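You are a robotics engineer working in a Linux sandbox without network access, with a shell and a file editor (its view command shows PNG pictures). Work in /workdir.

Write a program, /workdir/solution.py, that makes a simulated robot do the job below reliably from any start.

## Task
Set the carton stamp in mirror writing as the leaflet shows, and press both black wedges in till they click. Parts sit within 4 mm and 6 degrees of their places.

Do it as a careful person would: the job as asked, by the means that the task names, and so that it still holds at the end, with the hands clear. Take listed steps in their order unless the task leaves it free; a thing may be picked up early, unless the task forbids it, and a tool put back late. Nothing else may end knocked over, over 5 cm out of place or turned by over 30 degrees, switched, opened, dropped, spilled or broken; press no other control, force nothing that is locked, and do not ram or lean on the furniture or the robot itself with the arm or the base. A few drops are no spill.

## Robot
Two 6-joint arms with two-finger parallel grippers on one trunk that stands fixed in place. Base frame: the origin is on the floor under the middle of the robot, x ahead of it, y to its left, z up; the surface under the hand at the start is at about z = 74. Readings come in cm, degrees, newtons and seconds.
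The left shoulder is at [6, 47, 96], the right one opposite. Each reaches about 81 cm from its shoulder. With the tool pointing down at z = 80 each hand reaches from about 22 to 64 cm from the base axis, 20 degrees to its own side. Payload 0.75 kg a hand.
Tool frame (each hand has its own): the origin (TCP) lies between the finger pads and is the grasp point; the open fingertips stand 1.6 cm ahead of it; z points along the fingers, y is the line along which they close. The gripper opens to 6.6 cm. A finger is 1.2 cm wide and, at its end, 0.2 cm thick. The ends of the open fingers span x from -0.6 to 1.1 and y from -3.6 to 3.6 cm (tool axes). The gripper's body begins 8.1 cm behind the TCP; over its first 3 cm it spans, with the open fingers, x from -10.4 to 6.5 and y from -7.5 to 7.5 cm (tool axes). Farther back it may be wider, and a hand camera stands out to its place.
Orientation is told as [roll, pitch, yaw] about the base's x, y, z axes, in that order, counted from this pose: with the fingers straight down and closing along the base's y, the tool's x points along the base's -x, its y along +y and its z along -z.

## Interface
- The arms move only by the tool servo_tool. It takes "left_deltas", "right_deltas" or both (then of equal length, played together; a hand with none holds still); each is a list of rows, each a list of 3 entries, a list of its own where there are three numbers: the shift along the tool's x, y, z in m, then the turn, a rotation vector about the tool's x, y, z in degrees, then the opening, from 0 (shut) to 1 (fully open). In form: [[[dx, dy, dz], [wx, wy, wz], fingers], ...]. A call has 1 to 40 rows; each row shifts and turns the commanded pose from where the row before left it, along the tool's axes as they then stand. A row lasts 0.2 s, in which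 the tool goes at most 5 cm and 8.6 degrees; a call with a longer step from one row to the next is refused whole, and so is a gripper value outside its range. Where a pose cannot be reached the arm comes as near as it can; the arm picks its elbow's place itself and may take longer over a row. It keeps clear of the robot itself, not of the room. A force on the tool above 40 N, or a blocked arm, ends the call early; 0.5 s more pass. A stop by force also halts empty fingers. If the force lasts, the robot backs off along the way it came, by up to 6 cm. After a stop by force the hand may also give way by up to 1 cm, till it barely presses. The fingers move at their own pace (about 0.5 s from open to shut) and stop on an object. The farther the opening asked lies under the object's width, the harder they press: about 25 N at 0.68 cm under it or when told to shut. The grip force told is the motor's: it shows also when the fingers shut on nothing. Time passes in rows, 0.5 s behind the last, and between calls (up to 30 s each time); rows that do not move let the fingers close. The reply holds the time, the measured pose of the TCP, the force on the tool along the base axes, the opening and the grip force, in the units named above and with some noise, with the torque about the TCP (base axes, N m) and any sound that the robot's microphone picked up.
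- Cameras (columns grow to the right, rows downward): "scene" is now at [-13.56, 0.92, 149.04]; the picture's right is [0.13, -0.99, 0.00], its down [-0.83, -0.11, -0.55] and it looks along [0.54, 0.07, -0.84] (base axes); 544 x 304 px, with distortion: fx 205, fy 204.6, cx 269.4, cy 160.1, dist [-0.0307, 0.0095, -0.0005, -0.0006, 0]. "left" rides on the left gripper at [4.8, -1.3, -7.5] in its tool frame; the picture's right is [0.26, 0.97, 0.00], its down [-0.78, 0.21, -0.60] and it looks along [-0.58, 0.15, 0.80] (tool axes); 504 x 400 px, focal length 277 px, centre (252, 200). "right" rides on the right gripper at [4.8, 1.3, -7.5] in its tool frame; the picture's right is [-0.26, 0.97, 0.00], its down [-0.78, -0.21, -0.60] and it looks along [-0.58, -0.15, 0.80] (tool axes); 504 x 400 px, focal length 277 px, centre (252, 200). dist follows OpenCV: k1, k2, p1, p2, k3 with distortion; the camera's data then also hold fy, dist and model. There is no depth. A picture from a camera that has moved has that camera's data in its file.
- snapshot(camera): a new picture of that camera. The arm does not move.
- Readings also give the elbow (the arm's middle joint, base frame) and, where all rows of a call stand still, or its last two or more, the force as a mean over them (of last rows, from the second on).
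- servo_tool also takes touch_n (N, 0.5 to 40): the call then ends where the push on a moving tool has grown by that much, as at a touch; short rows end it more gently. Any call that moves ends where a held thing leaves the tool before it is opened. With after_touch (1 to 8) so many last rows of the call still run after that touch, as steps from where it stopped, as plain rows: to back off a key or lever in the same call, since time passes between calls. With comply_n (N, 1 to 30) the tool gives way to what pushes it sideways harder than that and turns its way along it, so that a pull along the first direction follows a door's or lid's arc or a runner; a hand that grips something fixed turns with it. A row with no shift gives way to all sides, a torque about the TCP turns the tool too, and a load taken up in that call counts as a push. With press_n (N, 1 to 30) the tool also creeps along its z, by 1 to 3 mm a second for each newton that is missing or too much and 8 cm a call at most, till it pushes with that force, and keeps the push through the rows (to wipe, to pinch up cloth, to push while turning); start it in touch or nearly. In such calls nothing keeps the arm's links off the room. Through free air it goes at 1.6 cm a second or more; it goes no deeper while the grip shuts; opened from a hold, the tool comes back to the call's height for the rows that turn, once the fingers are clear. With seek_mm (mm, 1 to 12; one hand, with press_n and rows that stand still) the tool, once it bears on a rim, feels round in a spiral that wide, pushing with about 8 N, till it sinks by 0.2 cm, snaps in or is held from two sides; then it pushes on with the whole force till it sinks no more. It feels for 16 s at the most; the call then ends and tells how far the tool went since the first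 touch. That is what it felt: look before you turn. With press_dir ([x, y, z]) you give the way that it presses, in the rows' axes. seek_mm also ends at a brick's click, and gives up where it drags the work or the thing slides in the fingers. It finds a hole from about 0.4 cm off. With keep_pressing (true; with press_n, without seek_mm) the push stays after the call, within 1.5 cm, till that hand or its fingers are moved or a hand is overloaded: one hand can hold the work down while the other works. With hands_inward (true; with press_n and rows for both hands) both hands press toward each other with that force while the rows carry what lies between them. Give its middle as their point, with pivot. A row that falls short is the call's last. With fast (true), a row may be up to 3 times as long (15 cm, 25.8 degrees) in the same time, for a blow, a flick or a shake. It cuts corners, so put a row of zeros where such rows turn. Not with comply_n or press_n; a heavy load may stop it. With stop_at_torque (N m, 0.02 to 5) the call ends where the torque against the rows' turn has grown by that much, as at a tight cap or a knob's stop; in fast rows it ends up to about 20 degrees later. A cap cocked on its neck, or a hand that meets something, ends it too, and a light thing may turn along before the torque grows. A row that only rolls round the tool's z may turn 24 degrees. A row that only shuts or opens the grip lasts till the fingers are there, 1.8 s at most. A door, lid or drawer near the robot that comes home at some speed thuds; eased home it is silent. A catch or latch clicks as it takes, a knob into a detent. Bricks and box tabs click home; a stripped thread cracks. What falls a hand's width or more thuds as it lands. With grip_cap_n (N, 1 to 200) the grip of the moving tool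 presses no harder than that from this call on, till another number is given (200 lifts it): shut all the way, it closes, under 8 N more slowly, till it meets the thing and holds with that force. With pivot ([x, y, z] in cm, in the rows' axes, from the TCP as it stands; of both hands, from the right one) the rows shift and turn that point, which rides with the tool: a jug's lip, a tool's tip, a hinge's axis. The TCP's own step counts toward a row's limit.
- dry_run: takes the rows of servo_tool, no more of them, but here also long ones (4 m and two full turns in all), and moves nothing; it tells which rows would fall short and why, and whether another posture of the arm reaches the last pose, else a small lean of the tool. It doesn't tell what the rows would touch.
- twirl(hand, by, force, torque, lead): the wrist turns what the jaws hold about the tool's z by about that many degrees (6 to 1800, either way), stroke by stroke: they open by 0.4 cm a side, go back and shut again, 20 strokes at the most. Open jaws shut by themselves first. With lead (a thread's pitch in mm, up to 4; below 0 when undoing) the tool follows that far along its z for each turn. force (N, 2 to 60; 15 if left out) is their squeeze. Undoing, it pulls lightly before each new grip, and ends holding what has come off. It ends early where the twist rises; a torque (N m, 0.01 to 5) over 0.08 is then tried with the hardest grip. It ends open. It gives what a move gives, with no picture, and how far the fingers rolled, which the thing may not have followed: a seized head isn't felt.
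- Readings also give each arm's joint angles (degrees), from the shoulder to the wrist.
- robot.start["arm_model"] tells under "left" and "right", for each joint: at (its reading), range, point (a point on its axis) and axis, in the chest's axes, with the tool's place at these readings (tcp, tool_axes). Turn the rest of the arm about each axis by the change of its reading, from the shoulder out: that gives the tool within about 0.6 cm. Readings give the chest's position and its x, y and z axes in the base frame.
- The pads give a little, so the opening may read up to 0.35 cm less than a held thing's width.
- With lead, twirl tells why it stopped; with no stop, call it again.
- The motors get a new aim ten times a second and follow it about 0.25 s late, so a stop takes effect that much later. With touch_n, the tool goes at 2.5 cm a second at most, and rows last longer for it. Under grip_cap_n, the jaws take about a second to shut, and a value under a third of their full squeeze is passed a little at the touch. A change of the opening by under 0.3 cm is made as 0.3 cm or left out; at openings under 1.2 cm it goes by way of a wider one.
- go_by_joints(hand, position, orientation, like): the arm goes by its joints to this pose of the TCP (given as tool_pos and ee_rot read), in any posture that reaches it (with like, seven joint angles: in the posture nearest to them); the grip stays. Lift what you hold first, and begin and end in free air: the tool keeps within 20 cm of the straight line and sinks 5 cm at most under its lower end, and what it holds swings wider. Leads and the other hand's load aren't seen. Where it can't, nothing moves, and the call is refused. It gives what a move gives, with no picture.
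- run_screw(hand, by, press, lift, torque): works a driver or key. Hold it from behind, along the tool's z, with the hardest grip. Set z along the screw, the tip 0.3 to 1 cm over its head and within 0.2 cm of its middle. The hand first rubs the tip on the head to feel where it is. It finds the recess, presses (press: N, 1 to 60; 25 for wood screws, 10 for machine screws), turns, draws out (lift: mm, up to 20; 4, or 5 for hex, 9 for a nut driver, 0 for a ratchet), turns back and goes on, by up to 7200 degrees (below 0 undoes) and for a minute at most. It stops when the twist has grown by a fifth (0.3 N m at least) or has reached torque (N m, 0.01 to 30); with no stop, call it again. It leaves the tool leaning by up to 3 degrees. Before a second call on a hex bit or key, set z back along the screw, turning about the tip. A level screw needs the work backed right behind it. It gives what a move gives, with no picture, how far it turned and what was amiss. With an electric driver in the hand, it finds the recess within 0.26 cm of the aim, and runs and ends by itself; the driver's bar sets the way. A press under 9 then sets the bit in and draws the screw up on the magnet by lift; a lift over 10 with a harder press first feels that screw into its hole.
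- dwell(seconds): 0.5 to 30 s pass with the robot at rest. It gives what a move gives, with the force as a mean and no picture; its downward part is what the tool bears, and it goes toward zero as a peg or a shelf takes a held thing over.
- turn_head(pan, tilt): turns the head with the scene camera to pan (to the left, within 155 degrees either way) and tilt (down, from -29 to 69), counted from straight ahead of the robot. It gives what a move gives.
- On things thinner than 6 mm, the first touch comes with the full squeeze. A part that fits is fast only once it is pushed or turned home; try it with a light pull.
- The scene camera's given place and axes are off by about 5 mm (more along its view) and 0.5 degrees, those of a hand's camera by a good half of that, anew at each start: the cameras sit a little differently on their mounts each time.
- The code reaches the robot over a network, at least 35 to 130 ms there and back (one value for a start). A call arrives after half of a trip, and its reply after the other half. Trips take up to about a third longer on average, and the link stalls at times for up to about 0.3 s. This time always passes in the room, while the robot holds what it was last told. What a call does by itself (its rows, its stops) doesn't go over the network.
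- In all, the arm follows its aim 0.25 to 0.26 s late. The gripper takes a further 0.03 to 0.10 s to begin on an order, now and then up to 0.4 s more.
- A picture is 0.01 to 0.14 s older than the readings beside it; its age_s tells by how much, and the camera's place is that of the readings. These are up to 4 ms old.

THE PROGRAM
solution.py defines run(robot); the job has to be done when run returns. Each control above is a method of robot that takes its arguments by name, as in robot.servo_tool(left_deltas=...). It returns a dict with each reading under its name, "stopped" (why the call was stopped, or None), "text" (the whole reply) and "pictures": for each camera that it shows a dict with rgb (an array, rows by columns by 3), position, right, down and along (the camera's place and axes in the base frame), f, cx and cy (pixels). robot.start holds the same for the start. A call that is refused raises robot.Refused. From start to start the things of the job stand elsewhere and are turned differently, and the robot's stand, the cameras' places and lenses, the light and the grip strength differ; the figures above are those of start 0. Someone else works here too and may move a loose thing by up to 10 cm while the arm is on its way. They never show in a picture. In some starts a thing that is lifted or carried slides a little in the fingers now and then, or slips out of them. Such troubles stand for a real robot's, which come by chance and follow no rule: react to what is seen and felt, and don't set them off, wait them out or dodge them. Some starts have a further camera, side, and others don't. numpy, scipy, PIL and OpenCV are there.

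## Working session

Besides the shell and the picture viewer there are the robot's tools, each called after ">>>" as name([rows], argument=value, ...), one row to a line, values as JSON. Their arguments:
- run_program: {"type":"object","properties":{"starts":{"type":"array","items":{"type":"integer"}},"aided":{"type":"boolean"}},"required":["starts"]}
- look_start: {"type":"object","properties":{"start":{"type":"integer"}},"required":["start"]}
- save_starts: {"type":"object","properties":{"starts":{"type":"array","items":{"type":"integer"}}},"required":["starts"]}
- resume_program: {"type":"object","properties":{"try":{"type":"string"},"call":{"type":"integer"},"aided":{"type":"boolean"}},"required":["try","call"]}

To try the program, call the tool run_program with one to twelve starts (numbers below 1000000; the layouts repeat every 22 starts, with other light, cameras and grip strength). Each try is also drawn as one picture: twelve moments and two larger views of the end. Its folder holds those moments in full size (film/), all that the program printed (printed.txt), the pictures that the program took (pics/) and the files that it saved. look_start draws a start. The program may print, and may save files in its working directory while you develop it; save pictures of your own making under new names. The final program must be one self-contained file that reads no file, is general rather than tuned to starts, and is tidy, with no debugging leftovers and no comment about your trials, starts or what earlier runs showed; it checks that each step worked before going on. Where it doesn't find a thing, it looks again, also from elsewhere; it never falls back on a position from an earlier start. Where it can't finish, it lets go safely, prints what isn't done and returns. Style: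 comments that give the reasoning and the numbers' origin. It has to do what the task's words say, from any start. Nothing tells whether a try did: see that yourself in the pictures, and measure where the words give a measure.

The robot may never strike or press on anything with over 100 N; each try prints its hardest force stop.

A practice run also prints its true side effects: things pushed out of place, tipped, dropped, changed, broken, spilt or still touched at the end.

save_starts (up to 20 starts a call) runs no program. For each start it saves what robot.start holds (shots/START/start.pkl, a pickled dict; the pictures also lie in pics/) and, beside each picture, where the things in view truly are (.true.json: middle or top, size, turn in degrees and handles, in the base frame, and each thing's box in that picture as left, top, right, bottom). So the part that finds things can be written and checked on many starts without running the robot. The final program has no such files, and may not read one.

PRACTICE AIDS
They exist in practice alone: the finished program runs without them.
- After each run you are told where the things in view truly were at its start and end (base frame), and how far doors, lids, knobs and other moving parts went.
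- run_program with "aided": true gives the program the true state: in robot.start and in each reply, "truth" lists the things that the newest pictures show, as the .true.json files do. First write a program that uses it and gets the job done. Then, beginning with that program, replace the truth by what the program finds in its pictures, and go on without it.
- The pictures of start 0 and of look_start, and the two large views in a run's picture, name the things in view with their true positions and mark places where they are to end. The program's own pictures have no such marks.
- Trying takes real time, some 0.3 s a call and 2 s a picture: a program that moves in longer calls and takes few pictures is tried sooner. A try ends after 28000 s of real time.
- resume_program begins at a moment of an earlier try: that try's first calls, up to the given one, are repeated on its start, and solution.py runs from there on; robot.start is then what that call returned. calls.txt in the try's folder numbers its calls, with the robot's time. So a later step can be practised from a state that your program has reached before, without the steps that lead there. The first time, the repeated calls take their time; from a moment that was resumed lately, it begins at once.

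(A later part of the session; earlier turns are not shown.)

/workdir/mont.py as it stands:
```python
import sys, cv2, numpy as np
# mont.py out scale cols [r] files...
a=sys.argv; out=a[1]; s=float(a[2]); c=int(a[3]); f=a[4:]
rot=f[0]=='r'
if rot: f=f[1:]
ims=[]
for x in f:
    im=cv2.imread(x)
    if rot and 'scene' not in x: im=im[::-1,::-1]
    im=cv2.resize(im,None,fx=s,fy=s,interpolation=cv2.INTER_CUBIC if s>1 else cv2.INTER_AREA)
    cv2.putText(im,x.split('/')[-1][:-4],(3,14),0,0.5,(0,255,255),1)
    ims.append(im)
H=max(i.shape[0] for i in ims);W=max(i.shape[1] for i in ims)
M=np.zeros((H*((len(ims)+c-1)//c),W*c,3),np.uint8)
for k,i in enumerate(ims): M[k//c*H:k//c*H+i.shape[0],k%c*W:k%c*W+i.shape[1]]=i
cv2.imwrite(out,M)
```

```bash
cd /workdir; cat > lib0.py <<'E'
import numpy as np, cv2, pickle, time, json
from scipy.spatial.transform import Rotation as Rot
R0=np.diag([-1.,1,-1])
def rpy2R(a): return Rot.from_euler('xyz',a,degrees=True).as_matrix()@R0
def R2rpy(R): return Rot.from_matrix(R@R0).as_euler('xyz',degrees=True)
def rot(ax,d):
    c,s=np.cos(np.radians(d)),np.sin(np.radians(d))
    return np.array({'x':[[1,0,0],[0,c,-s],[0,s,c]],'y':[[c,0,s],[0,1,0],[-s,0,c]],'z':[[c,-s,0],[s,c,0],[0,0,1]]}[ax])
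def pose(r,h): return np.array(r[h+'_tool_pos'],float), rpy2R(r[h+'_ee_rot'])
SG={'left':-1,'right':1}
L1,L2,L3,OFF=30.594,30.0,19.974,11.31
def shoulder(h): return np.array([6,-47*SG[h],96.])
def fk(h,q):
    s=SG[h]; A=rot('z',s*q[0]); e=shoulder(h)+A@rot('y',q[1]+OFF)[:,2]*L1
    B=A@rot('y',q[1]+q[2]); w=e+B[:,2]*L2
    R=B@rot('z',s*q[3])@rot('y',q[4])@rot('z',s*q[5])
    return w+R[:,2]*L3,R
def ik(h,p,R):
    s=SG[h]; w=p-R[:,2]*L3-shoulder(h); d=np.linalg.norm(w)
    if d>L1+L2-0.05: return None
    az=np.degrees(np.arctan2(w[1],w[0]))
    bend=np.degrees(np.arccos((d*d-L1*L1-L2*L2)/(2*L1*L2)))
    up=np.degrees(np.arccos(w[2]/d)-np.arccos((d*d+L1*L1-L2*L2)/(2*L1*d)))
    W=(rot('z',az)@rot('y',up+bend)).T@R
    return np.array([s*az,up-OFF,bend+OFF,s*np.degrees(np.arctan2(W[1,2],W[0,2])),np.degrees(np.arccos(W[2,2])),s*np.degrees(np.arctan2(W[2,1],-W[2,0]))])
def okq(q,m=1.5): return q is not None and q[1]<70-m and q[2]>18 and abs(q[3])<170 and q[4]<126-m and abs(q[5])<175-m
def lean_R(az,t,roll=0):
    "camera on top; tool points toward azimuth az, leaning t from vertical"
    return rot('z',az)@rot('x',roll)@rot('y',-t)@rot('z',180)@R0
def joints(r,h): return np.delete(np.array(r[h+'_joint angles'],float),2)
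class Bot:
    def __init__(s,robot):
        s.robot=robot; s.r=robot.start; s.cmd={h:pose(s.r,h) for h in SG}; s.g={h:1.0 for h in SG}; s.log=[]
    def rows(s,h,poses,g):
        p,R=s.cmd[h]; rows=[]
        for p1,R1 in poses:
            rows.append([list(map(float,R.T@(p1-p)/100)),list(map(float,Rot.from_matrix(R.T@R1).as_rotvec(degrees=True))),float(g)]); p,R=p1,R1
        return rows
    def go(s,h,p,R,g=None,step=4.0,still=0,quiet=False,**k):
        if g is not None: s.g[h]=g
        p=np.array(p,float); qa=ik(h,*s.cmd[h]); qb=ik(h,p,R)
        if not okq(qb): print('UNREACHABLE',p,R2rpy(R),qb); return False
        pa=s.cmd[h][0]
        n=1
        while True:
            ps=[s.cmd[h]]
            for i in range(1,n+1):
                pp,RR=fk(h,qa+(qb-qa)*i/n); pl=pa+(p-pa)*i/n
                ps.append((pl if okq(ik(h,pl,RR),0.5) else pp,RR))
            if all(np.linalg.norm(a[0]-b[0])<=step and Rot.from_matrix(a[1].T@b[1]).magnitude()<np.radians(8) for a,b in zip(ps,ps[1:])): break
            n+=1
        ps=ps[1:]+[ps[-1]]*still
        for i in range(0,len(ps),40):
            c=ps[i:i+40]
            s.r=s.robot.servo_tool(**{h+'_deltas':s.rows(h,c,s.g[h])},**k); s.cmd[h]=c[-1]
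        m=pose(s.r,h)
        if not quiet: print('go',h,p.round(2),'err',(m[0]-p).round(2),Rot.from_matrix(m[1]@R.T).as_rotvec(degrees=True).round(1),'dq',(joints(s.r,h)-qb).round(2),'F',s.r[h+'_wrist_force'],'gap',s.r[h+'_finger_gap'],s.r['stopped'],s.r['t'])
        return True
    def snap(s,c,tag=''):
        r=s.robot.snapshot(camera=c)
        s.log.append(dict(cam=c,tag=tag,pic=r['pictures'][c],r={k:v for k,v in s.r.items() if k not in('pictures','text','arm_model')},truth=r.get('truth'),cmd=dict(s.cmd),keys=list(r)))
        return r
    def save(s,name='log.pkl'): pickle.dump(s.log,open(name,'wb'))
E
python3 - <<'E'
exec(open('/workdir/lib0.py').read())
S=pickle.load(open('/workdir/shots/0/start.pkl','rb'))
for h in SG:
    p,R=pose(S,h); print(ik(h,p,R).round(2),S['arm_model'][h]['at'])
for y in (12.3,7.3,2.3):
  for t in (25,30,35,38):
    for roll in (0,-5,-10):
        q=ik('left',np.array([57.3,y,77.5]),lean_R(0,t,roll)); print(y,t,roll,None if q is None else q.round(0))
print(lean_R(0,30,-10))
E
cat lib0.py > solution.py; cat >> solution.py <<'E'
def run(robot):
    b=Bot(robot)
    b.go('right',[30,-35,100],R0)
    b.go('left',[40,12,98],lean_R(0,36))
    for p,az,t,ro in [([48,8,92],0,36,-5),([46,8,86],0,36,-5),([50,13,82],0,36,-5),([56,12,82],0,36,-5),([50,4,82],0,36,-8),([50,0,82],0,36,-10),([56,3,82],0,38,-10),([52,10,85],-90,38,0),([50,2,84],-60,36,0),([50,8,88],-40,15,0),([46,10,84],0,10,0)]:
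        if b.go('left',p,lean_R(az,t,ro)): b.snap('left','chase')
    T={ (t['name'],tuple(t['centre'])):t for t in robot.start['truth']} if isinstance(robot.start['truth'],list) else None
    print(type(robot.start['truth']), T is not None and len(T))
    for h in ('left','right'):
        for (n,c),t in T.items():
            if (c[1]>0)!=(h=='left'): continue
            d=np.array(c)-shoulder(h); az=np.degrees(np.arctan2(d[1],d[0]))
            for daz,dz in ((0,6),(25,9)):
                u=rot('z',az+daz)[:,0]
                if b.go(h,np.array(c)+[0,0,dz]-u*1.5,lean_R(az+daz,36)): b.snap(h,n)
        b.go(h,[35,-35*SG[h],98],lean_R(30*SG[h],20))
    b.save()
E
```

```text
[ 5.276e+01  2.089e+01  7.250e+01 -4.000e-02  8.733e+01  5.276e+01] [52.74, 21.0, 0.0, 72.38, 0.01, 87.38, 52.68]
[ 5.190e+01  1.644e+01  7.903e+01 -6.000e-02  8.524e+01  5.180e+01] [51.86, 16.57, 0.0, 78.9, 0.01, 85.31, 51.71]
12.3 25 0 [  39.   55.   60.  -21.   47. -129.]
12.3 25 -5 [  38.   53.   65.  -17.   41. -130.]
12.3 25 -10 [  36.   51.   68.  -12.   35. -133.]
12.3 30 0 [  40.   53.   65.  -29.   41. -121.]
12.3 30 -5 [  39.   51.   69.  -26.   35. -122.]
12.3 30 -10 [  37.   50.   73.  -22.   29. -123.]
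12.3 35 0 [  41.   52.   70.  -39.   37. -112.]
12.3 35 -5 [  40.   50.   73.  -37.   31. -110.]
12.3 35 -10 [  39.   49.   76.  -36.   25. -109.]
12.3 38 0 [  42.   52.   72.  -46.   35. -105.]
12.3 38 -5 [  41.   50.   75.  -46.   29. -102.]
12.3 38 -10 [ 39.  49.  78. -46.  23. -99.]
7.3 25 0 [  43.   64.   42.  -20.   57. -129.]
7.3 25 -5 [  42.   61.   49.  -17.   50. -129.]
7.3 25 -10 [  40.   58.   55.  -13.   43. -130.]
7.3 30 0 [  44.   61.   49.  -27.   50. -122.]
7.3 30 -5 [  43.   58.   55.  -24.   44. -122.]
7.3 30 -10 [  42.   56.   60.  -21.   37. -122.]
7.3 35 0 [  45.   59.   55.  -35.   45. -115.]
7.3 35 -5 [  44.   57.   60.  -34.   39. -113.]
7.3 35 -10 [  43.   55.   64.  -32.   32. -111.]
7.3 38 0 [  46.   59.   58.  -40.   43. -109.]
7.3 38 -5 [  45.   57.   62.  -40.   37. -106.]
7.3 38 -10 [  43.   55.   66.  -40.   30. -103.]
2.3 25 0 None
2.3 25 -5 None
2.3 25 -10 [  44.   70.   31.  -13.   55. -129.]
2.3 30 0 None
2.3 30 -5 [  46.   71.   30.  -22.   56. -124.]
2.3 30 -10 [  45.   66.   40.  -20.   48. -122.]
2.3 35 0 [  48.   72.   28.  -30.   58. -120.]
2.3 35 -5 [  47.   67.   39.  -29.   50. -117.]
2.3 35 -10 [  46.   64.   46.  -28.   42. -114.]
2.3 38 0 [  49.   70.   34.  -35.   54. -116.]
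2.3 38 -5 [  48.   66.   42.  -35.   47. -112.]
2.3 38 -10 [  47.   63.   49.  -34.   39. -108.]
[[ 8.66025404e-01 -1.06057524e-16  5.00000000e-01]
 [ 8.68240888e-02 -9.84807753e-01 -1.50383733e-01]
 [ 4.92403877e-01  1.73648178e-01 -8.52868532e-01]]
```

>>> run_program(starts=[0], aided=true)

```text
start 0: the program ran to its end; ended at 78 s after 57 calls; force stops 0; side effects: none; picture: runs/004_start0/film.png
truly, at the start (base frame, cm): letter f block middle [37.9, 18.8, 75.2], turned -40.0 degrees; letter r block middle [27.3, 37.2, 75.2], turned 102.0 degrees; letter a block middle [43.4, 3.6, 75.2], turned -180.0 degrees; letter g block middle [45.2, -33.3, 75.2], turned -13.0 degrees; letter i block middle [33.8, 6.0, 75.2], turned -177.0 degrees; letter l block middle [44.0, 45.7, 75.2], turned 19.0 degrees; letter e block middle [38.3, -2.2, 75.2], turned 12.0 degrees; arrow block middle [43.5, 35.6, 75.2], turned 158.0 degrees; letter g block middle [49.4, 24.7, 75.2], turned -98.0 degrees; letter l block middle [34.3, 27.8, 75.2], turned -81.0 degrees; letter a block middle [65.4, 16.3, 75.2], turned 65.0 degrees; letter s block middle [66.2, 23.4, 75.2], turned 23.0 degrees; letter s block middle [39.4, -9.2, 75.2], turned -167.0 degrees; goblet block middle [57.5, -20.9, 75.2], turned 162.0 degrees; locking wedge middle [54.0, -32.8, 75.1], turned -161.0 degrees; locking wedge middle [30.0, -11.4, 75.1], turned -36.0 degrees
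truly, at the end (base frame, cm): letter f block middle [37.9, 18.8, 75.2], turned -40.0 degrees; letter r block middle [27.3, 37.2, 75.2], turned 102.0 degrees; letter a block middle [43.4, 3.6, 75.2], turned -180.0 degrees; letter g block middle [45.2, -33.3, 75.2], turned -13.0 degrees; letter i block middle [33.8, 6.0, 75.2], turned -177.0 degrees; letter l block middle [44.0, 45.7, 75.2], turned 19.0 degrees; letter e block middle [38.3, -2.2, 75.2], turned 12.0 degrees; arrow block middle [43.5, 35.6, 75.2], turned 158.0 degrees; letter g block middle [49.4, 24.7, 75.2], turned -98.0 degrees; letter l block middle [34.3, 27.8, 75.2], turned -81.0 degrees; letter a block middle [65.4, 16.3, 75.2], turned 65.0 degrees; letter s block middle [66.2, 23.4, 75.2], turned 23.0 degrees; letter s block middle [39.4, -9.2, 75.2], turned -167.0 degrees; goblet block middle [57.5, -20.9, 75.2], turned 162.0 degrees; locking wedge middle [54.0, -32.8, 75.1], turned -161.0 degrees; locking wedge middle [30.0, -11.4, 75.1], turned -36.0 degrees
0.26 -3.08 -2.45] [ 0.6  2.4 -1.8] dq [ 2.23  6.64 -8.77  3.19  3.98 -3.28] F [22.4, -12.8, -5.7] gap 6.59 None 51.7
go left [35. 35. 98.] err [ 1.32 -2.33 -0.27] [-0.4  0.7 -2. ] dq [ 2.7   4.64 -3.78  0.43 -0.49  0.42] F [12.4, -5.0, 0.0] gap 6.59 None 61.4
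UNREACHABLE [ 43.78398735 -33.79488197  81.2       ] [-1.27222187e-14  3.60000000e+01 -1.60736000e+02] [1.92639997e+01 1.48570402e+01 1.35598434e+02 1.80000000e+02
 6.45547430e+00 1.04262490e-14]
go right [ 44.13 -34.35  84.2 ] err [-0.12  0.27  0.4 ] [ 0.7 -0.5  0.7] dq [-0.03 -0.58  0.23  1.61  0.84 -1.92] F [-4.7, -1.9, 3.6] gap 6.59 None 66.0
UNREACHABLE [37.42275608 -3.41673461 81.2       ] [   0.           36.         -125.79093048] [ 5.42090695e+01  3.13107253e+01  1.03527859e+02  1.78860956e-15
  9.16141601e+00 -1.80000000e+02]
go right [38.02 -3.67 84.2 ] err [-0.08 -0.3   0.32] [ 0.2 -0.3 -0.4] dq [-0.13 -0.81  0.99  0.8  -0.54 -0.7 ] F [-9.8, -9.3, 2.4] gap 6.59 None 68.2
UNREACHABLE [ 38.40678097 -10.32406226  81.2       ] [-1.27222187e-14  3.60000000e+01 -1.31463747e+02] [ 4.85362534e+01  2.52206150e+01  1.15506404e+02 -6.15239551e-15
  3.27298148e+00 -1.80000000e+02]
go right [ 38.97 -10.64  84.2 ] err [-0.28  0.18 -0.92] [-0.5  1.2  0.5] dq [ 0.15  1.48 -0.67  0.16  0.62 -0.12] F [10.5, 8.9, -6.1] gap 6.59 None 69.3
UNREACHABLE [ 56.16201617 -21.57808501  81.2       ] [   0.           36.         -153.12428536] [ 2.68757146e+01  3.47355185e+01  9.67567829e+01 -6.54112217e-15
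  1.25076986e+01 -1.80000000e+02]
go right [ 56.57 -22.08  84.2 ] err [-0.32  0.18  0.29] [ 0.6 -0.1  0.3] dq [ 0.1  -0.56  0.69  1.43 -0.05 -1.26] F [-13.9, -3.9, 1.6] gap 6.59 None 71.1
UNREACHABLE [ 52.56162158 -33.22552028  81.1       ] [-1.27222187e-14  3.60000000e+01 -1.63520027e+02] [ 1.64799733e+01  2.49016008e+01  1.16435886e+02  1.77283137e-14
  2.66251358e+00 -1.80000000e+02]
go right [ 52.88 -33.79  84.1 ] err [-0.23  0.46 -1.22] [0.5 1.6 0.4] dq [ 0.28  1.96 -0.63  0.76  0.62 -0.37] F [13.7, 1.3, -5.6] gap 6.59 None 72.6
UNREACHABLE [ 29.1615109  -12.64375883  81.1       ] [   0.           36.         -123.98616711] [ 5.60138329e+01  1.66273578e+01  1.32574445e+02 -1.80000000e+02
  5.20180310e+00  1.28534752e-14]
go right [ 29.77 -12.88  84.1 ] err [-0.15 -0.12 -0.71] [-0.9  1.  -0.1] dq [ 0.04  1.15 -0.28 -0.65  0.19  0.77] F [2.0, 1.1, -6.1] gap 6.59 None 75.1
go right [ 35. -35.  98.] err [-0.37  0.09 -0.72] [0.6 1.4 0.4] dq [-0.4   0.64  0.72  1.63 -0.19 -1.58] F [0.4, 1.8, -7.5] gap 6.59 None 78.0
```

```bash
cd /workdir; ls runs/004_start0; grep -v '^ ' runs/004_start0/printed.txt | cut -c1-170 | head -50; python3 - <<'E'
import pickle
L=pickle.load(open('/workdir/runs/004_start0/log.pkl','rb'))
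print(len(L),L[0]['keys'],L[0]['r'])
for t in L[0]['truth']: print(t)
E
```

```text
calls.txt
film
film.png
log.pkl
pics
printed.txt
solution.py
go right [ 30. -35. 100.] err [ 0.02  0.22 -0.18] [-0.   0.4  0.1] dq [ 0.23  0.7  -0.26  0.2   0.06  0.13] F [9.8, 5.1, 3.3] gap 6.59 None 1.8
go left [40. 12. 98.] err [-0.04 -0.16 -1.05] [1.  0.7 0.4] dq [ 0.16  1.5  -0.41 -0.07  0.27  0.42] F [9.9, -14.0, 0.0] gap 6.59 None 7.6
go left [48.  8. 92.] err [-0.31  0.19  0.51] [ 0.1 -0.1  0.2] dq [ 0.23 -0.79  0.37 -0.18  0.58  0.19] F [-10.3, 12.0, -0.6] gap 6.59 None 8.8
go left [46.  8. 86.] err [ 0.2  -0.08  1.06] [-0.6 -0.6  0.5] dq [-0.07 -0.85 -0.51  0.04  0.63 -0.03] F [1.6, -1.5, 4.7] gap 6.59 None 9.8
go left [50. 13. 82.] err [ 0.18 -0.43  1.  ] [-0.6 -0.7  0.2] dq [ 0.31 -0.6  -0.81  0.34  0.61 -0.08] F [1.8, -2.1, 5.8] gap 6.59 None 10.9
go left [56. 12. 82.] err [-0.32 -0.08  0.37] [-0.3 -0.2 -0.2] dq [ 0.32 -0.73  0.87 -0.41 -0.22  0.54] F [-11.8, 11.3, 3.3] gap 6.59 None 11.9
go left [50.  4. 82.] err [-0.02  0.12  0.51] [-0.   0.1 -0.1] dq [-0.13 -0.65  0.26  0.5   0.29 -0.73] F [-11.2, 15.4, 3.2] gap 6.59 None 13.2
go left [50.  0. 82.] err [0.03 0.28 0.55] [-0.2 -0.2  0.1] dq [-0.17 -0.98  1.04 -0.2  -0.29  0.2 ] F [-11.4, 17.6, 3.5] gap 6.59 None 14.0
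go left [56.  3. 82.] err [-0.31 -0.01  0.39] [0.2 0.1 0.2] dq [ 0.32 -0.53  0.37  0.01  0.67  0.2 ] F [-14.4, 16.0, 3.6] gap 6.59 None 15.1
go left [52. 10. 85.] err [-0.4  -0.07 -1.82] [ 0.6  1.4 -0.7] dq [ 0.16  2.16 -0.49  0.24  0.23 -0.66] F [17.3, -10.2, -5.7] gap 6.59 None 23.0
go left [50.  2. 84.] err [-0.13  0.21 -1.42] [ 0.8  1.3 -0.2] dq [-0.21  1.61 -0.58  0.57  0.63 -0.68] F [14.1, -12.0, -5.2] gap 6.59 None 24.6
UNREACHABLE [50.  8. 88.] [  0.  15. 140.] [  41.70226245   41.81248758   61.81106715   -0.50181743   61.38369075
go left [46. 10. 84.] err [-0.34  0.33 -1.92] [1.3 1.6 0.4] dq [-0.07  2.12 -0.1   0.19 -0.    0.18] F [4.7, -4.4, -7.2] gap 6.59 None 33.1
<class 'list'> 16
UNREACHABLE [36.776169   19.79348069 81.2       ] [-1.27222187e-14  3.60000000e+01  1.38522915e+02] [4.14770855e+01 1.60373554e+01 1.33337076e+02 1.80000000e+02
go left [36.46 19.23 84.2 ] err [ 0.03 -0.15 -0.58] [0.5 0.5 0.1] dq [ 0.15  1.37 -0.72  0.21  0.16  0.06] F [6.8, -10.6, -6.3] gap 6.59 None 35.2
UNREACHABLE [25.9373129  37.82696402 81.2       ] [-1.27222187e-14  3.60000000e+01  1.55293130e+02] [ 2.47068704e+01 -5.87002717e+00  1.71775836e+02  1.80000000e+02
go left [25.8  37.19 84.2 ] err [ 1.23 -2.18  0.06] [-0.2  0.4 -2. ] dq [ 0.04  3.81 -4.25 -0.17 -1.28 -1.52] F [7.6, -8.8, -5.6] gap 6.59 None 37.2
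UNREACHABLE [42.42079775  4.73629352 81.2       ] [  0.          36.         130.75315739] [4.92468426e+01 3.41133230e+01 9.79884721e+01 2.21290039e-15
go left [42.03  4.22 84.2 ] err [-0.01 -2.14  0.53] [-0.3  0.  -1.6] dq [ 1.11  2.02 -4.89  3.41  1.78 -4.23] F [-7.7, 13.0, 2.1] gap 6.59 None 39.9
UNREACHABLE [32.95819222  7.24151507 81.2       ] [-1.27222187e-14  3.60000000e+01  1.24139185e+02] [5.58608146e+01 2.41200239e+01 1.17660577e+02 1.55787368e-13
go left [32.51  6.77 84.2 ] err [ 0.43 -1.79 -1.02] [ 1.2  0.4 -1.3] dq [ 0.36  3.89 -4.85  3.81  0.88 -5.06] F [6.1, -12.7, -6.5] gap 6.59 None 41.2
UNREACHABLE [42.500877   45.75128579 81.2       ] [-1.27222187e-14  3.60000000e+01  1.78040645e+02] [ 1.95935463e+00  1.09748701e+01  1.42963350e+02 -1.80000000e+02
go left [42.62 45.11 84.2 ] err [ 0.94 -2.63 -0.59] [-0.4  0.9 -1.7] dq [ 3.8   2.86 -3.46  4.78  0.95 -3.04] F [3.7, -2.1, -4.2] gap 6.59 None 43.8
UNREACHABLE [42.06485021 36.03628554 81.2       ] [  0.          36.         163.09072819] [ 1.69092718e+01  1.22679518e+01  1.40524177e+02 -1.80000000e+02
go left [42.01 35.39 84.2 ] err [ 0.88 -2.14  0.4 ] [-0.6  0.  -1. ] dq [ 2.26  1.43 -3.65  5.51  0.84 -4.59] F [-8.2, 5.4, 3.4] gap 6.59 None 45.1
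UNREACHABLE [48.06581833 25.38553575 81.2       ] [-1.27222187e-14  3.60000000e+01  1.52804773e+02] [ 2.71952268e+01  2.32281078e+01  1.19403479e+02 -1.19319584e-13
go left [47.9  24.76 84.2 ] err [ 0.58 -2.38  0.39] [-0.7 -0.1 -1.5] dq [ 1.76  1.68 -4.02  3.96  0.91 -3.78] F [-9.2, 8.4, 3.0] gap 6.59 None 46.6
UNREACHABLE [33.05871356 28.64214486 81.2       ] [-1.27222187e-14  3.60000000e+01  1.45845257e+02] [ 3.41547433e+01  6.77153791e+00  1.50765662e+02 -1.80000000e+02
go left [32.82 28.04 84.2 ] err [ 1.13 -2.17 -0.28] [ 0.2  0.7 -1.1] dq [ 0.8   3.63 -4.89  4.61 -0.13 -5.07] F [8.9, -8.1, -6.0] gap 6.59 None 48.2
UNREACHABLE [64.06745264 16.98870714 81.2       ] [-1.27222187e-14  3.60000000e+01  1.52668496e+02] [ 2.73315042e+01  4.98146666e+01  6.67467456e+01 -7.98008739e-15
go left [63.9  16.36 84.2 ] err [ 0.24 -3.03  0.26] [-0.2  0.3 -1.6] dq [ 2.05  4.36 -9.07  2.34  4.41 -2.69] F [-19.7, 13.4, 1.4] gap 6.59 None 50.6
UNREACHABLE [64.80347837 23.9474736  81.2       ] [-1.27222187e-14  3.60000000e+01  1.58593501e+02] [2.14064994e+01 4.56158782e+01 7.51291617e+01 3.54421527e-15
go left [64.7  23.31 84.2 ] err [ 0.26 -3.08 -2.45] [ 0.6  2.4 -1.8] dq [ 2.23  6.64 -8.77  3.19  3.98 -3.28] F [22.4, -12.8, -5.7] gap 6.59 None 51.7
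go left [35. 35. 98.] err [ 1.32 -2.33 -0.27] [-0.4  0.7 -2. ] dq [ 2.7   4.64 -3.78  0.43 -0.49  0.42] F [12.4, -5.0, 0.0] gap 6.59 None 61.4
UNREACHABLE [ 43.78398735 -33.79488197  81.2       ] [-1.27222187e-14  3.60000000e+01 -1.60736000e+02] [1.92639997e+01 1.48570402e+01 1.35598434e+02 1.80000000e+02
go right [ 44.13 -34.35  84.2 ] err [-0.12  0.27  0.4 ] [ 0.7 -0.5  0.7] dq [-0.03 -0.58  0.23  1.61  0.84 -1.92] F [-4.7, -1.9, 3.6] gap 6.59 None 66.0
UNREACHABLE [37.42275608 -3.41673461 81.2       ] [   0.           36.         -125.79093048] [ 5.42090695e+01  3.13107253e+01  1.03527859e+02  1.78860956e-15
go right [38.02 -3.67 84.2 ] err [-0.08 -0.3   0.32] [ 0.2 -0.3 -0.4] dq [-0.13 -0.81  0.99  0.8  -0.54 -0.7 ] F [-9.8, -9.3, 2.4] gap 6.59 None 68.2
UNREACHABLE [ 38.40678097 -10.32406226  81.2       ] [-1.27222187e-14  3.60000000e+01 -1.31463747e+02] [ 4.85362534e+01  2.52206150e+01  1.15506404e+02 -6.15239551e-15
go right [ 38.97 -10.64  84.2 ] err [-0.28  0.18 -0.92] [-0.5  1.2  0.5] dq [ 0.15  1.48 -0.67  0.16  0.62 -0.12] F [10.5, 8.9, -6.1] gap 6.59 None 69.3
UNREACHABLE [ 56.16201617 -21.57808501  81.2       ] [   0.           36.         -153.12428536] [ 2.68757146e+01  3.47355185e+01  9.67567829e+01 -6.54112217e-15
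go right [ 56.57 -22.08  84.2 ] err [-0.32  0.18  0.29] [ 0.6 -0.1  0.3] dq [ 0.1  -0.56  0.69  1.43 -0.05 -1.26] F [-13.9, -3.9, 1.6] gap 6.59 None 71.1
UNREACHABLE [ 52.56162158 -33.22552028  81.1       ] [-1.27222187e-14  3.60000000e+01 -1.63520027e+02] [ 1.64799733e+01  2.49016008e+01  1.16435886e+02  1.77283137e-14
go right [ 52.88 -33.79  84.1 ] err [-0.23  0.46 -1.22] [0.5 1.6 0.4] dq [ 0.28  1.96 -0.63  0.76  0.62 -0.37] F [13.7, 1.3, -5.6] gap 6.59 None 72.6
UNREACHABLE [ 29.1615109  -12.64375883  81.1       ] [   0.           36.         -123.98616711] [ 5.60138329e+01  1.66273578e+01  1.32574445e+02 -1.80000000e+02
go right [ 29.77 -12.88  84.1 ] err [-0.15 -0.12 -0.71] [-0.9  1.  -0.1] dq [ 0.04  1.15 -0.28 -0.65  0.19  0.77] F [2.0, 1.1, -6.1] gap 6.59 None 75.1
go right [ 35. -35.  98.] err [-0.37  0.09 -0.72] [0.6 1.4 0.4] dq [-0.4   0.64  0.72  1.63 -0.19 -1.58] F [0.4, 1.8, -7.5] gap 6.59 None 78.0
26 ['stopped', 'text', 'taken', 'truth', 'pictures'] {'stopped': None, 't': 8.8, 'left_tool_pos': [47.69, 8.19, 92.51], 'left_ee_rot': [6.0, 36.0, -176.3], 'left_wrist_force': [-10.3, 12.0, -0.6], 'left_ft_torque': [0.29, 0.06, 0.13], 'left_finger_gap': 6.59, 'left_gripper_force': 0.1, 'left_joint angles': [51.4, 29.4, 0.0, 81.3, -34.8, 47.3, -107.8], 'left_elbow': [18.4, 31.4, 119.19], 'right_tool_pos': [29.9, -34.93, 99.73], 'right_ee_rot': [0.0, 0.5, -0.1], 'right_wrist_force': [7.3, 4.7, 0.7], 'right_ft_torque': [-0.1, 0.06, 0.02], 'right_finger_gap': 6.59, 'right_gripper_force': 0.0, 'right_joint angles': [26.6, -15.5, 0.0, 118.6, 0.3, 77.4, 26.5], 'right_elbow': [4.0, -48.0, 126.51], "left joints allow a turn about the tool's z of": [60.0, -280.0], 'chest position': [-0.01, -0.01, 96.01], 'chest axes': [[1.0, 0.0, 0.0], [0.0, 1.0, 0.0], [0.0, 0.0, 1.0]],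 'head pan, tilt': [7.3, 56.9], 'truth': [{'name': 'letter f block', 'centre': [37.9, 18.8, 75.2], 'size': [2.4, 4.0, 2.5], 'yaw': -40.0, 'tilt': 0, 'foot_top_z': [74.0, 76.5]}, {'name': 'letter r block', 'centre': [27.3, 37.2, 75.2], 'size': [2.8, 4.0, 2.5], 'yaw': 102.0, 'tilt': 0, 'foot_top_z': [74.0, 76.5]}, {'name': 'letter a block', 'centre': [43.4, 3.6, 75.2], 'size': [3.2, 4.0, 2.5], 'yaw': -180.0, 'tilt': 0, 'foot_top_z': [74.0, 76.5]}, {'name': 'letter g block', 'centre': [45.2, -33.3, 75.2], 'size': [3.0, 4.0, 2.5], 'yaw': -13.0, 'tilt': 0, 'foot_top_z': [74.0, 76.5]}, {'name': 'letter i block', 'centre': [33.8, 6.0, 75.2], 'size': [1.4, 4.0, 2.5], 'yaw': -177.0, 'tilt': 0, 'foot_top_z': [74.0, 76.5]}, {'name': 'letter l block', 'centre': [44.0, 45.7, 75.2], 'size': [2.2, 4.0, 2.5], 'yaw': 19.0, 'tilt': 0, 'foot_top_z': [74.0, 76.5]}, {'name': 'letter e block', 'centre': [38.3, -2.2, 75.2], 'size': [2.6, 4.0, 2.5], 'yaw': 12.0, 'tilt': 0, 'foot_top_z': [74.0, 76.5]}, {'name': 'arrow block', 'centre': [43.5, 35.6, 75.2], 'size': [1.8, 4.0, 2.5], 'yaw': 158.0, 'tilt': 0, 'foot_top_z': [74.0, 76.5]}, {'name': 'letter g block', 'centre': [49.4, 24.7, 75.2], 'size': [3.0, 4.0, 2.5], 'yaw': -98.0, 'tilt': 0, 'foot_top_z': [74.0, 76.5]}, {'name': 'letter l block', 'centre': [34.3, 27.8, 75.2], 'size': [2.2, 4.0, 2.5], 'yaw': -81.0, 'tilt': 0, 'foot_top_z': [74.0, 76.5]}, {'name': 'letter a block', 'centre': [65.4, 16.3, 75.2], 'size': [3.2, 4.0, 2.5], 'yaw': 65.0, 'tilt': 0, 'foot_top_z': [74.0, 76.5]}, {'name': 'letter s block', 'centre': [66.2, 23.4, 75.2], 'size': [2.7, 4.0, 2.5], 'yaw': 23.0, 'tilt': 0, 'foot_top_z': [74.0, 76.5]}, {'name': 'letter s block', 'centre': [39.4, -9.2, 75.2], 'size': [2.7, 4.0, 2.5], 'yaw': -167.0, 'tilt': 0, 'foot_top_z': [74.0, 76.5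]}, {'name': 'goblet block', 'centre': [57.5, -20.9, 75.2], 'size': [2.0, 4.0, 2.5], 'yaw': 162.0, 'tilt': 0, 'foot_top_z': [74.0, 76.5]}, {'name': 'locking wedge', 'centre': [54.0, -32.8, 75.1], 'size': [2.2, 4.0, 3.2], 'yaw': -161.0, 'tilt': 90, 'foot_top_z': [74.0, 76.2]}, {'name': 'locking wedge', 'centre': [30.0, -11.4, 75.1], 'size': [2.2, 4.0, 3.2], 'yaw': -36.0, 'tilt': 90, 'foot_top_z': [74.0, 76.2]}]}
{'name': 'letter f block', 'centre': [37.9, 18.8, 75.2], 'size': [2.4, 4.0, 2.5], 'yaw': -40.0, 'tilt': 0, 'foot_top_z': [74.0, 76.5]}
{'name': 'letter r block', 'centre': [27.3, 37.2, 75.2], 'size': [2.8, 4.0, 2.5], 'yaw': 102.0, 'tilt': 0, 'foot_top_z': [74.0, 76.5]}
{'name': 'letter a block', 'centre': [43.4, 3.6, 75.2], 'size': [3.2, 4.0, 2.5], 'yaw': -180.0, 'tilt': 0, 'foot_top_z': [74.0, 76.5]}
{'name': 'letter g block', 'centre': [45.2, -33.3, 75.2], 'size': [3.0, 4.0, 2.5], 'yaw': -13.0, 'tilt': 0, 'foot_top_z': [74.0, 76.5]}
{'name': 'letter i block', 'centre': [33.8, 6.0, 75.2], 'size': [1.4, 4.0, 2.5], 'yaw': -177.0, 'tilt': 0, 'foot_top_z': [74.0, 76.5]}
{'name': 'letter l block', 'centre': [44.0, 45.7, 75.2], 'size': [2.2, 4.0, 2.5], 'yaw': 19.0, 'tilt': 0, 'foot_top_z': [74.0, 76.5]}
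{'name': 'letter e block', 'centre': [38.3, -2.2, 75.2], 'size': [2.6, 4.0, 2.5], 'yaw': 12.0, 'tilt': 0, 'foot_top_z': [74.0, 76.5]}
{'name': 'arrow block', 'centre': [43.5, 35.6, 75.2], 'size': [1.8, 4.0, 2.5], 'yaw': 158.0, 'tilt': 0, 'foot_top_z': [74.0, 76.5]}
{'name': 'letter g block', 'centre': [49.4, 24.7, 75.2], 'size': [3.0, 4.0, 2.5], 'yaw': -98.0, 'tilt': 0, 'foot_top_z': [74.0, 76.5]}
{'name': 'letter l block', 'centre': [34.3, 27.8, 75.2], 'size': [2.2, 4.0, 2.5], 'yaw': -81.0, 'tilt': 0, 'foot_top_z': [74.0, 76.5]}
{'name': 'letter a block', 'centre': [65.4, 16.3, 75.2], 'size': [3.2, 4.0, 2.5], 'yaw': 65.0, 'tilt': 0, 'foot_top_z': [74.0, 76.5]}
{'name': 'letter s block', 'centre': [39.4, -9.2, 75.2], 'size': [2.7, 4.0, 2.5], 'yaw': -167.0, 'tilt': 0, 'foot_top_z': [74.0, 76.5]}
{'name': 'goblet block', 'centre': [57.5, -20.9, 75.2], 'size': [2.0, 4.0, 2.5], 'yaw': 162.0, 'tilt': 0, 'foot_top_z': [74.0, 76.5]}
{'name': 'locking wedge', 'centre': [54.0, -32.8, 75.1], 'size': [2.2, 4.0, 3.2], 'yaw': -161.0, 'tilt': 90, 'foot_top_z': [74.0, 76.2]}
{'name': 'locking wedge', 'centre': [30.0, -11.4, 75.1], 'size': [2.2, 4.0, 3.2], 'yaw': -36.0, 'tilt': 90, 'foot_top_z': [74.0, 76.2]}
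{'name': 'stamp chase', 'centre': [54.0, 5.0, 75.2], 'size': [23.2, 13.8, 2.4], 'yaw': -90.0, 'tilt': 0, 'foot_top_z': [74.0, 76.4]}
```

```bash
cd /workdir; P=runs/004_start0/pics; F=($(ls $P/*_left.png | tail -n +2)); python3 mont.py v/a.png 1 3 ${F[@]:0:12}
```

```text
(no output)
```

View /workdir/v/a.png

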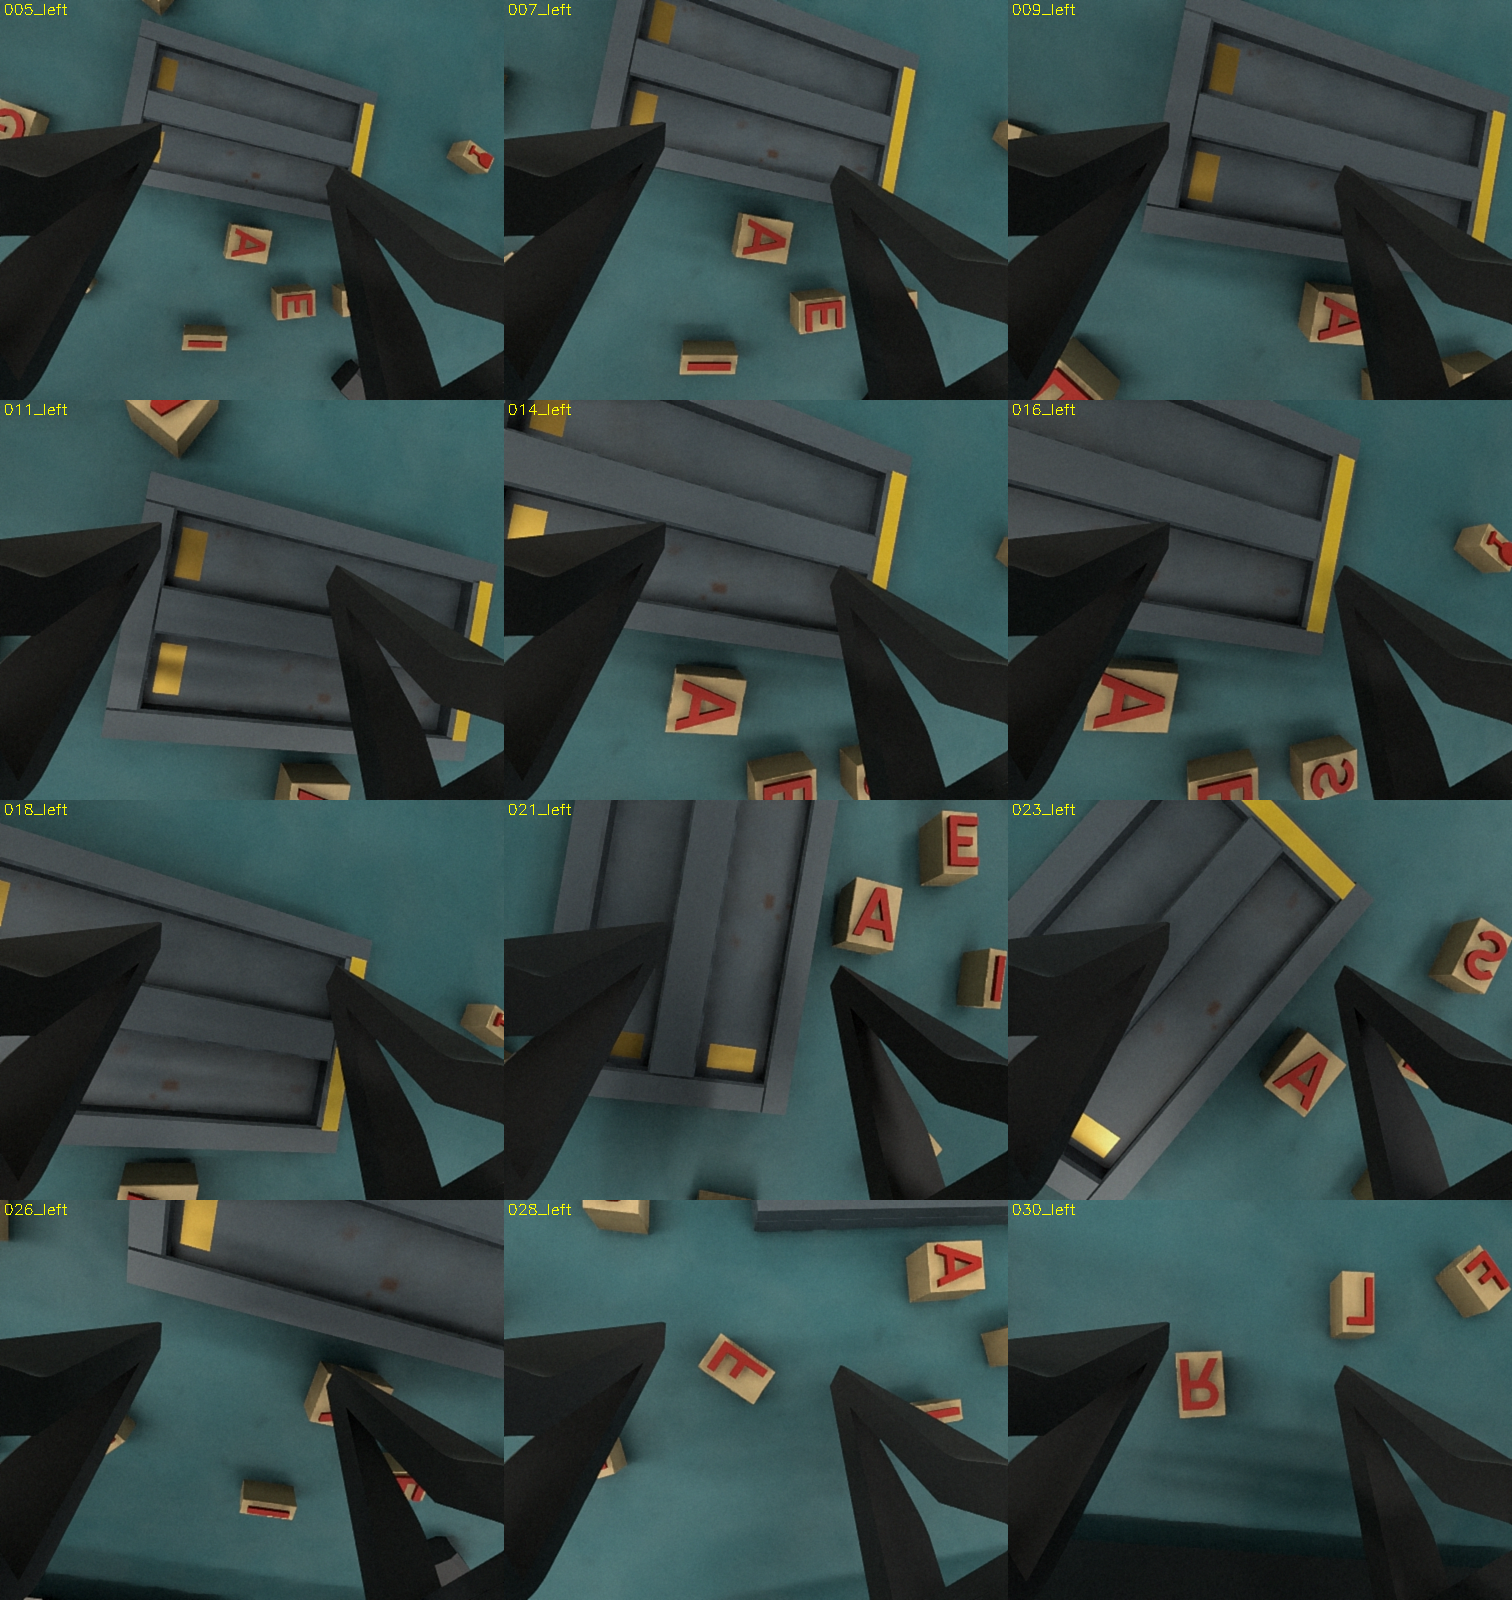

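```bash
cd /workdir; python3 - <<'E'
import cv2,numpy as np
def g(f,x0,y0,x1,y1,s):
    im=cv2.imread(f)[y0:y1,x0:x1].astype(float)
    im=np.clip((im/255)**0.8*420,0,255).astype(np.uint8)
    im=cv2.resize(im,None,fx=s,fy=s,interpolation=cv2.INTER_CUBIC)
    for x in range((x0//20+1)*20,x1,20): cv2.putText(im,str(x),(int((x-x0+.5)*s),10),0,.35,(0,255,255)); im[10:18,int((x-x0+.5)*s)]=(0,255,255)
    for y in range((y0//20+1)*20,y1,20): cv2.putText(im,str(y),(0,int((y-y0+.5)*s)),0,.35,(0,255,255)); im[int((y-y0+.5)*s),20:30]=(0,255,255)
    return im
cv2.imwrite('v/a.png',g('runs/004_start0/pics/011_left.png',90,60,504,375,3.5))
cv2.imwrite('v/b.png',g('runs/003_start0/pics/023_right.png',130,300,390,400,5.5)[::-1,::-1])
E
```

```text
(no output)
```

View /workdir/v/a.png

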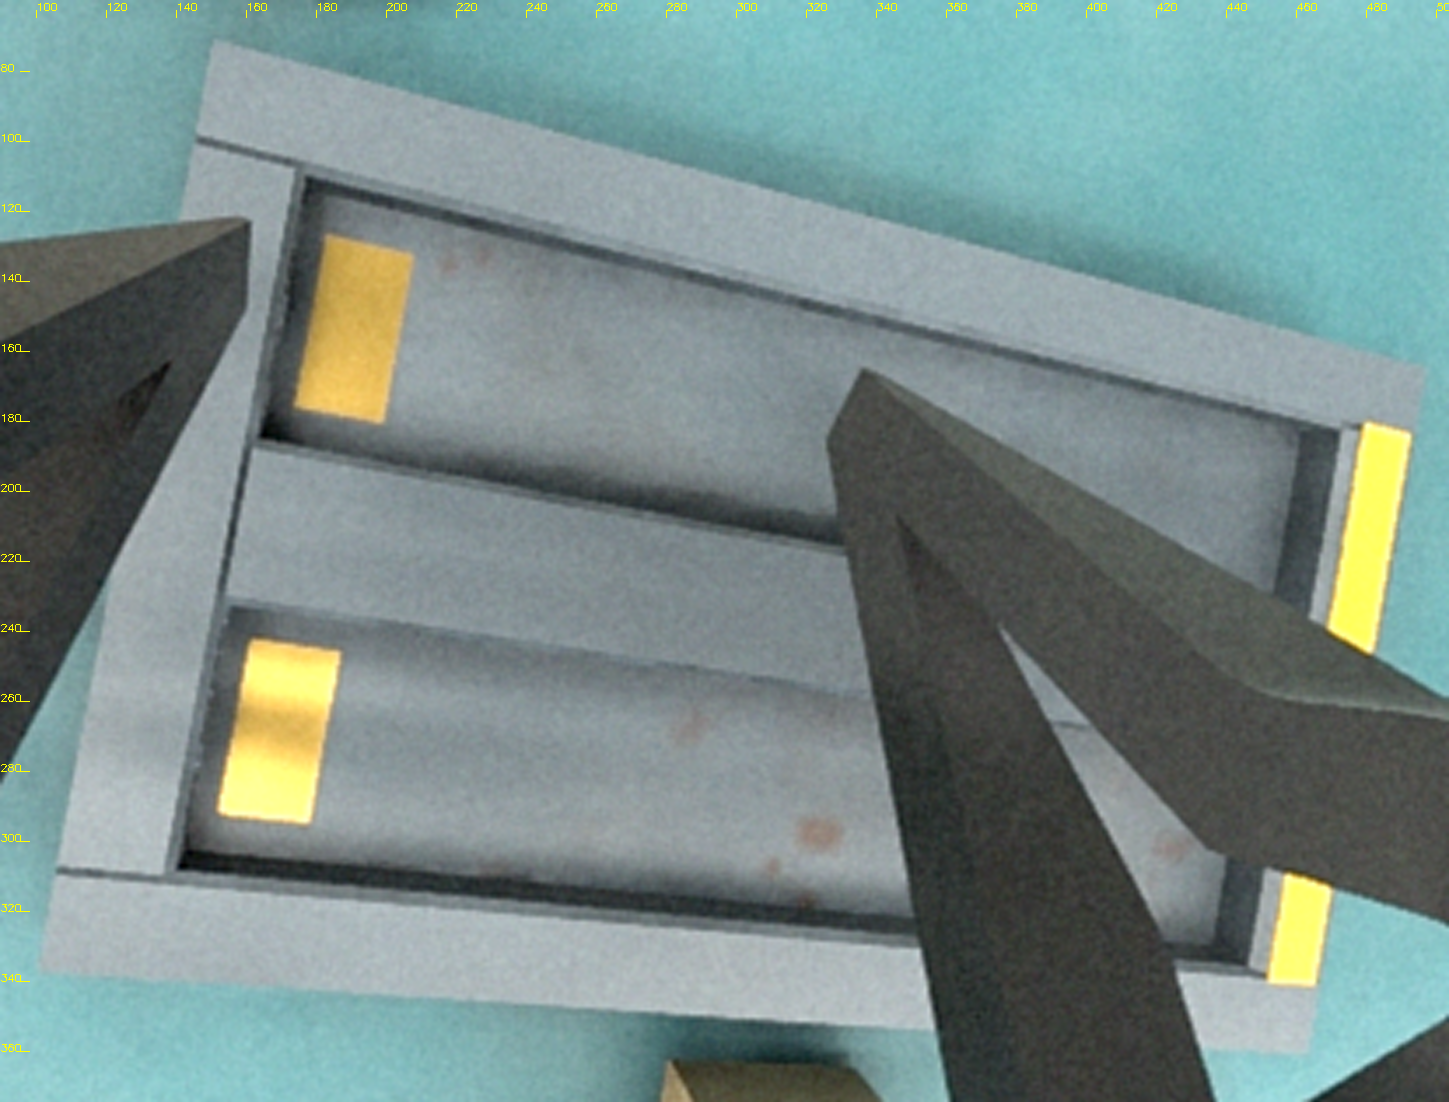

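View /workdir/v/b.png

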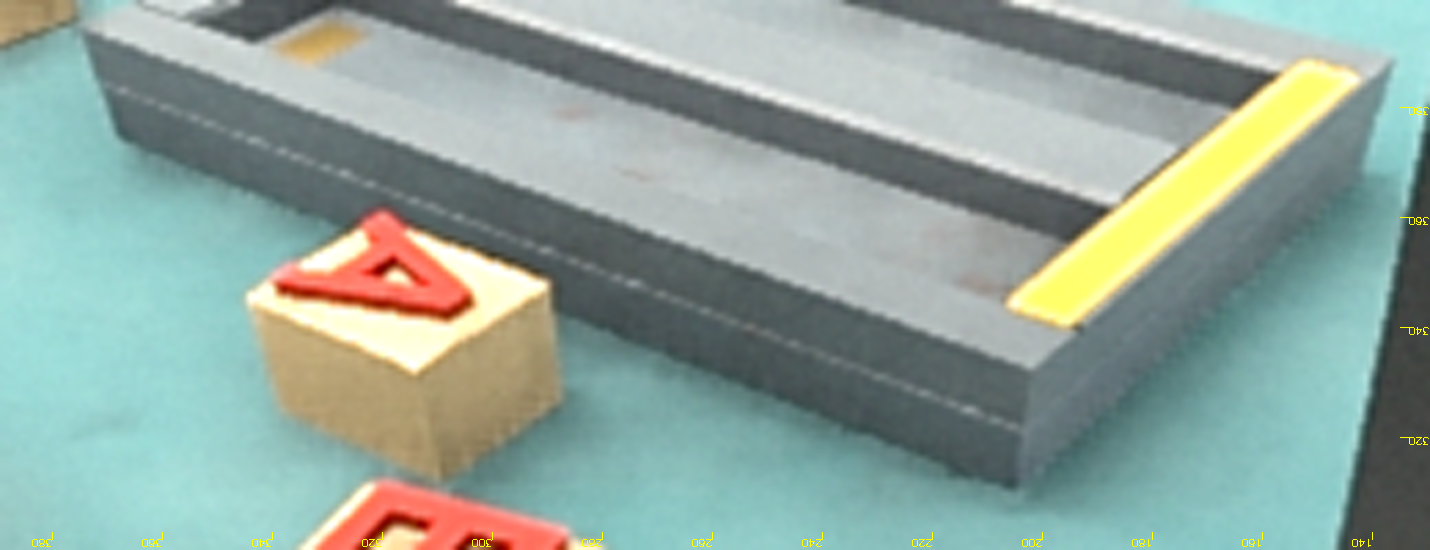

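```bash
cd /workdir; cat > dev.py <<'E'
exec(open('/workdir/lib0.py').read())
np.set_printoptions(precision=2,suppress=True,linewidth=160)
def camof(p):
    return np.array(p['position'],float), Rot.from_matrix(np.stack([p['right'],p['down'],p['along']],1)).as_matrix()
def proj(c,P,f=277.4):
    Q=(P-c[0])@c[1]; return Q[...,:2]/Q[...,2:]*f+[251.5,199.5]
def ortho(rgb,c,x0,x1,y0,y1,z,res):
    X,Y=np.meshgrid(np.arange(x1,x0,-res),np.arange(y1,y0,-res),indexing='ij')
    uv=proj(c,np.stack([X,Y,np.full_like(X,z)],-1)).astype('f4')
    return cv2.remap(rgb,uv[...,0],uv[...,1],cv2.INTER_CUBIC)
def save(n,rgb): cv2.imwrite('/workdir/v/'+n+'.png',np.ascontiguousarray(rgb[...,::-1]))
E
python3 - <<'E'
exec(open('/workdir/dev.py').read())
L=pickle.load(open('runs/004_start0/log.pkl','rb'))
p=L[3]['pic']; c=camof(p)
uv=np.array([(213,38),(1426,368),(1308,1053),(38,970)])/3.5+[89.5,59.5]
P=np.array([(60.9,16.6,76.4),(60.9,-6.6,76.4),(47.1,-6.6,76.4),(47.1,16.6,76.4)])
from scipy.optimize import least_squares
f=lambda x:(c[0]+x[:3],Rot.from_rotvec(x[3:]).as_matrix()@c[1])
r=least_squares(lambda x:(proj(f(x),P)-uv).ravel(),np.zeros(6)); print(r.x[:3],np.degrees(r.x[3:]),r.fun,c[0])
c=f(r.x)
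ims=[]
for z in(76.4,75.2):
    o=ortho(p['rgb'],c,46,62,-7.5,17.5,z,0.02); o=np.clip((o/255.)**.8*420,0,255).astype('u1')
    for x in range(47,62): o[int((62-x)/.02),::6]=(255,0,0); cv2.putText(o,str(x-54),(0,int((62-x)/.02)),0,.4,(255,255,0))
    for y in range(-7,18): o[::6,int((17.5-y)/.02)]=(255,0,0); cv2.putText(o,str(y-5),(int((17.5-y)/.02),10),0,.4,(255,255,0))
    ims.append(o)
save('a',np.vstack(ims))
E
```

```text
[-0.   -0.38  0.46] [ 1.4  -0.57 -1.35] [ 0.3   0.12  0.07 -0.51 -0.27  0.22 -0.15  0.09] [55.16 13.95 91.13]
```

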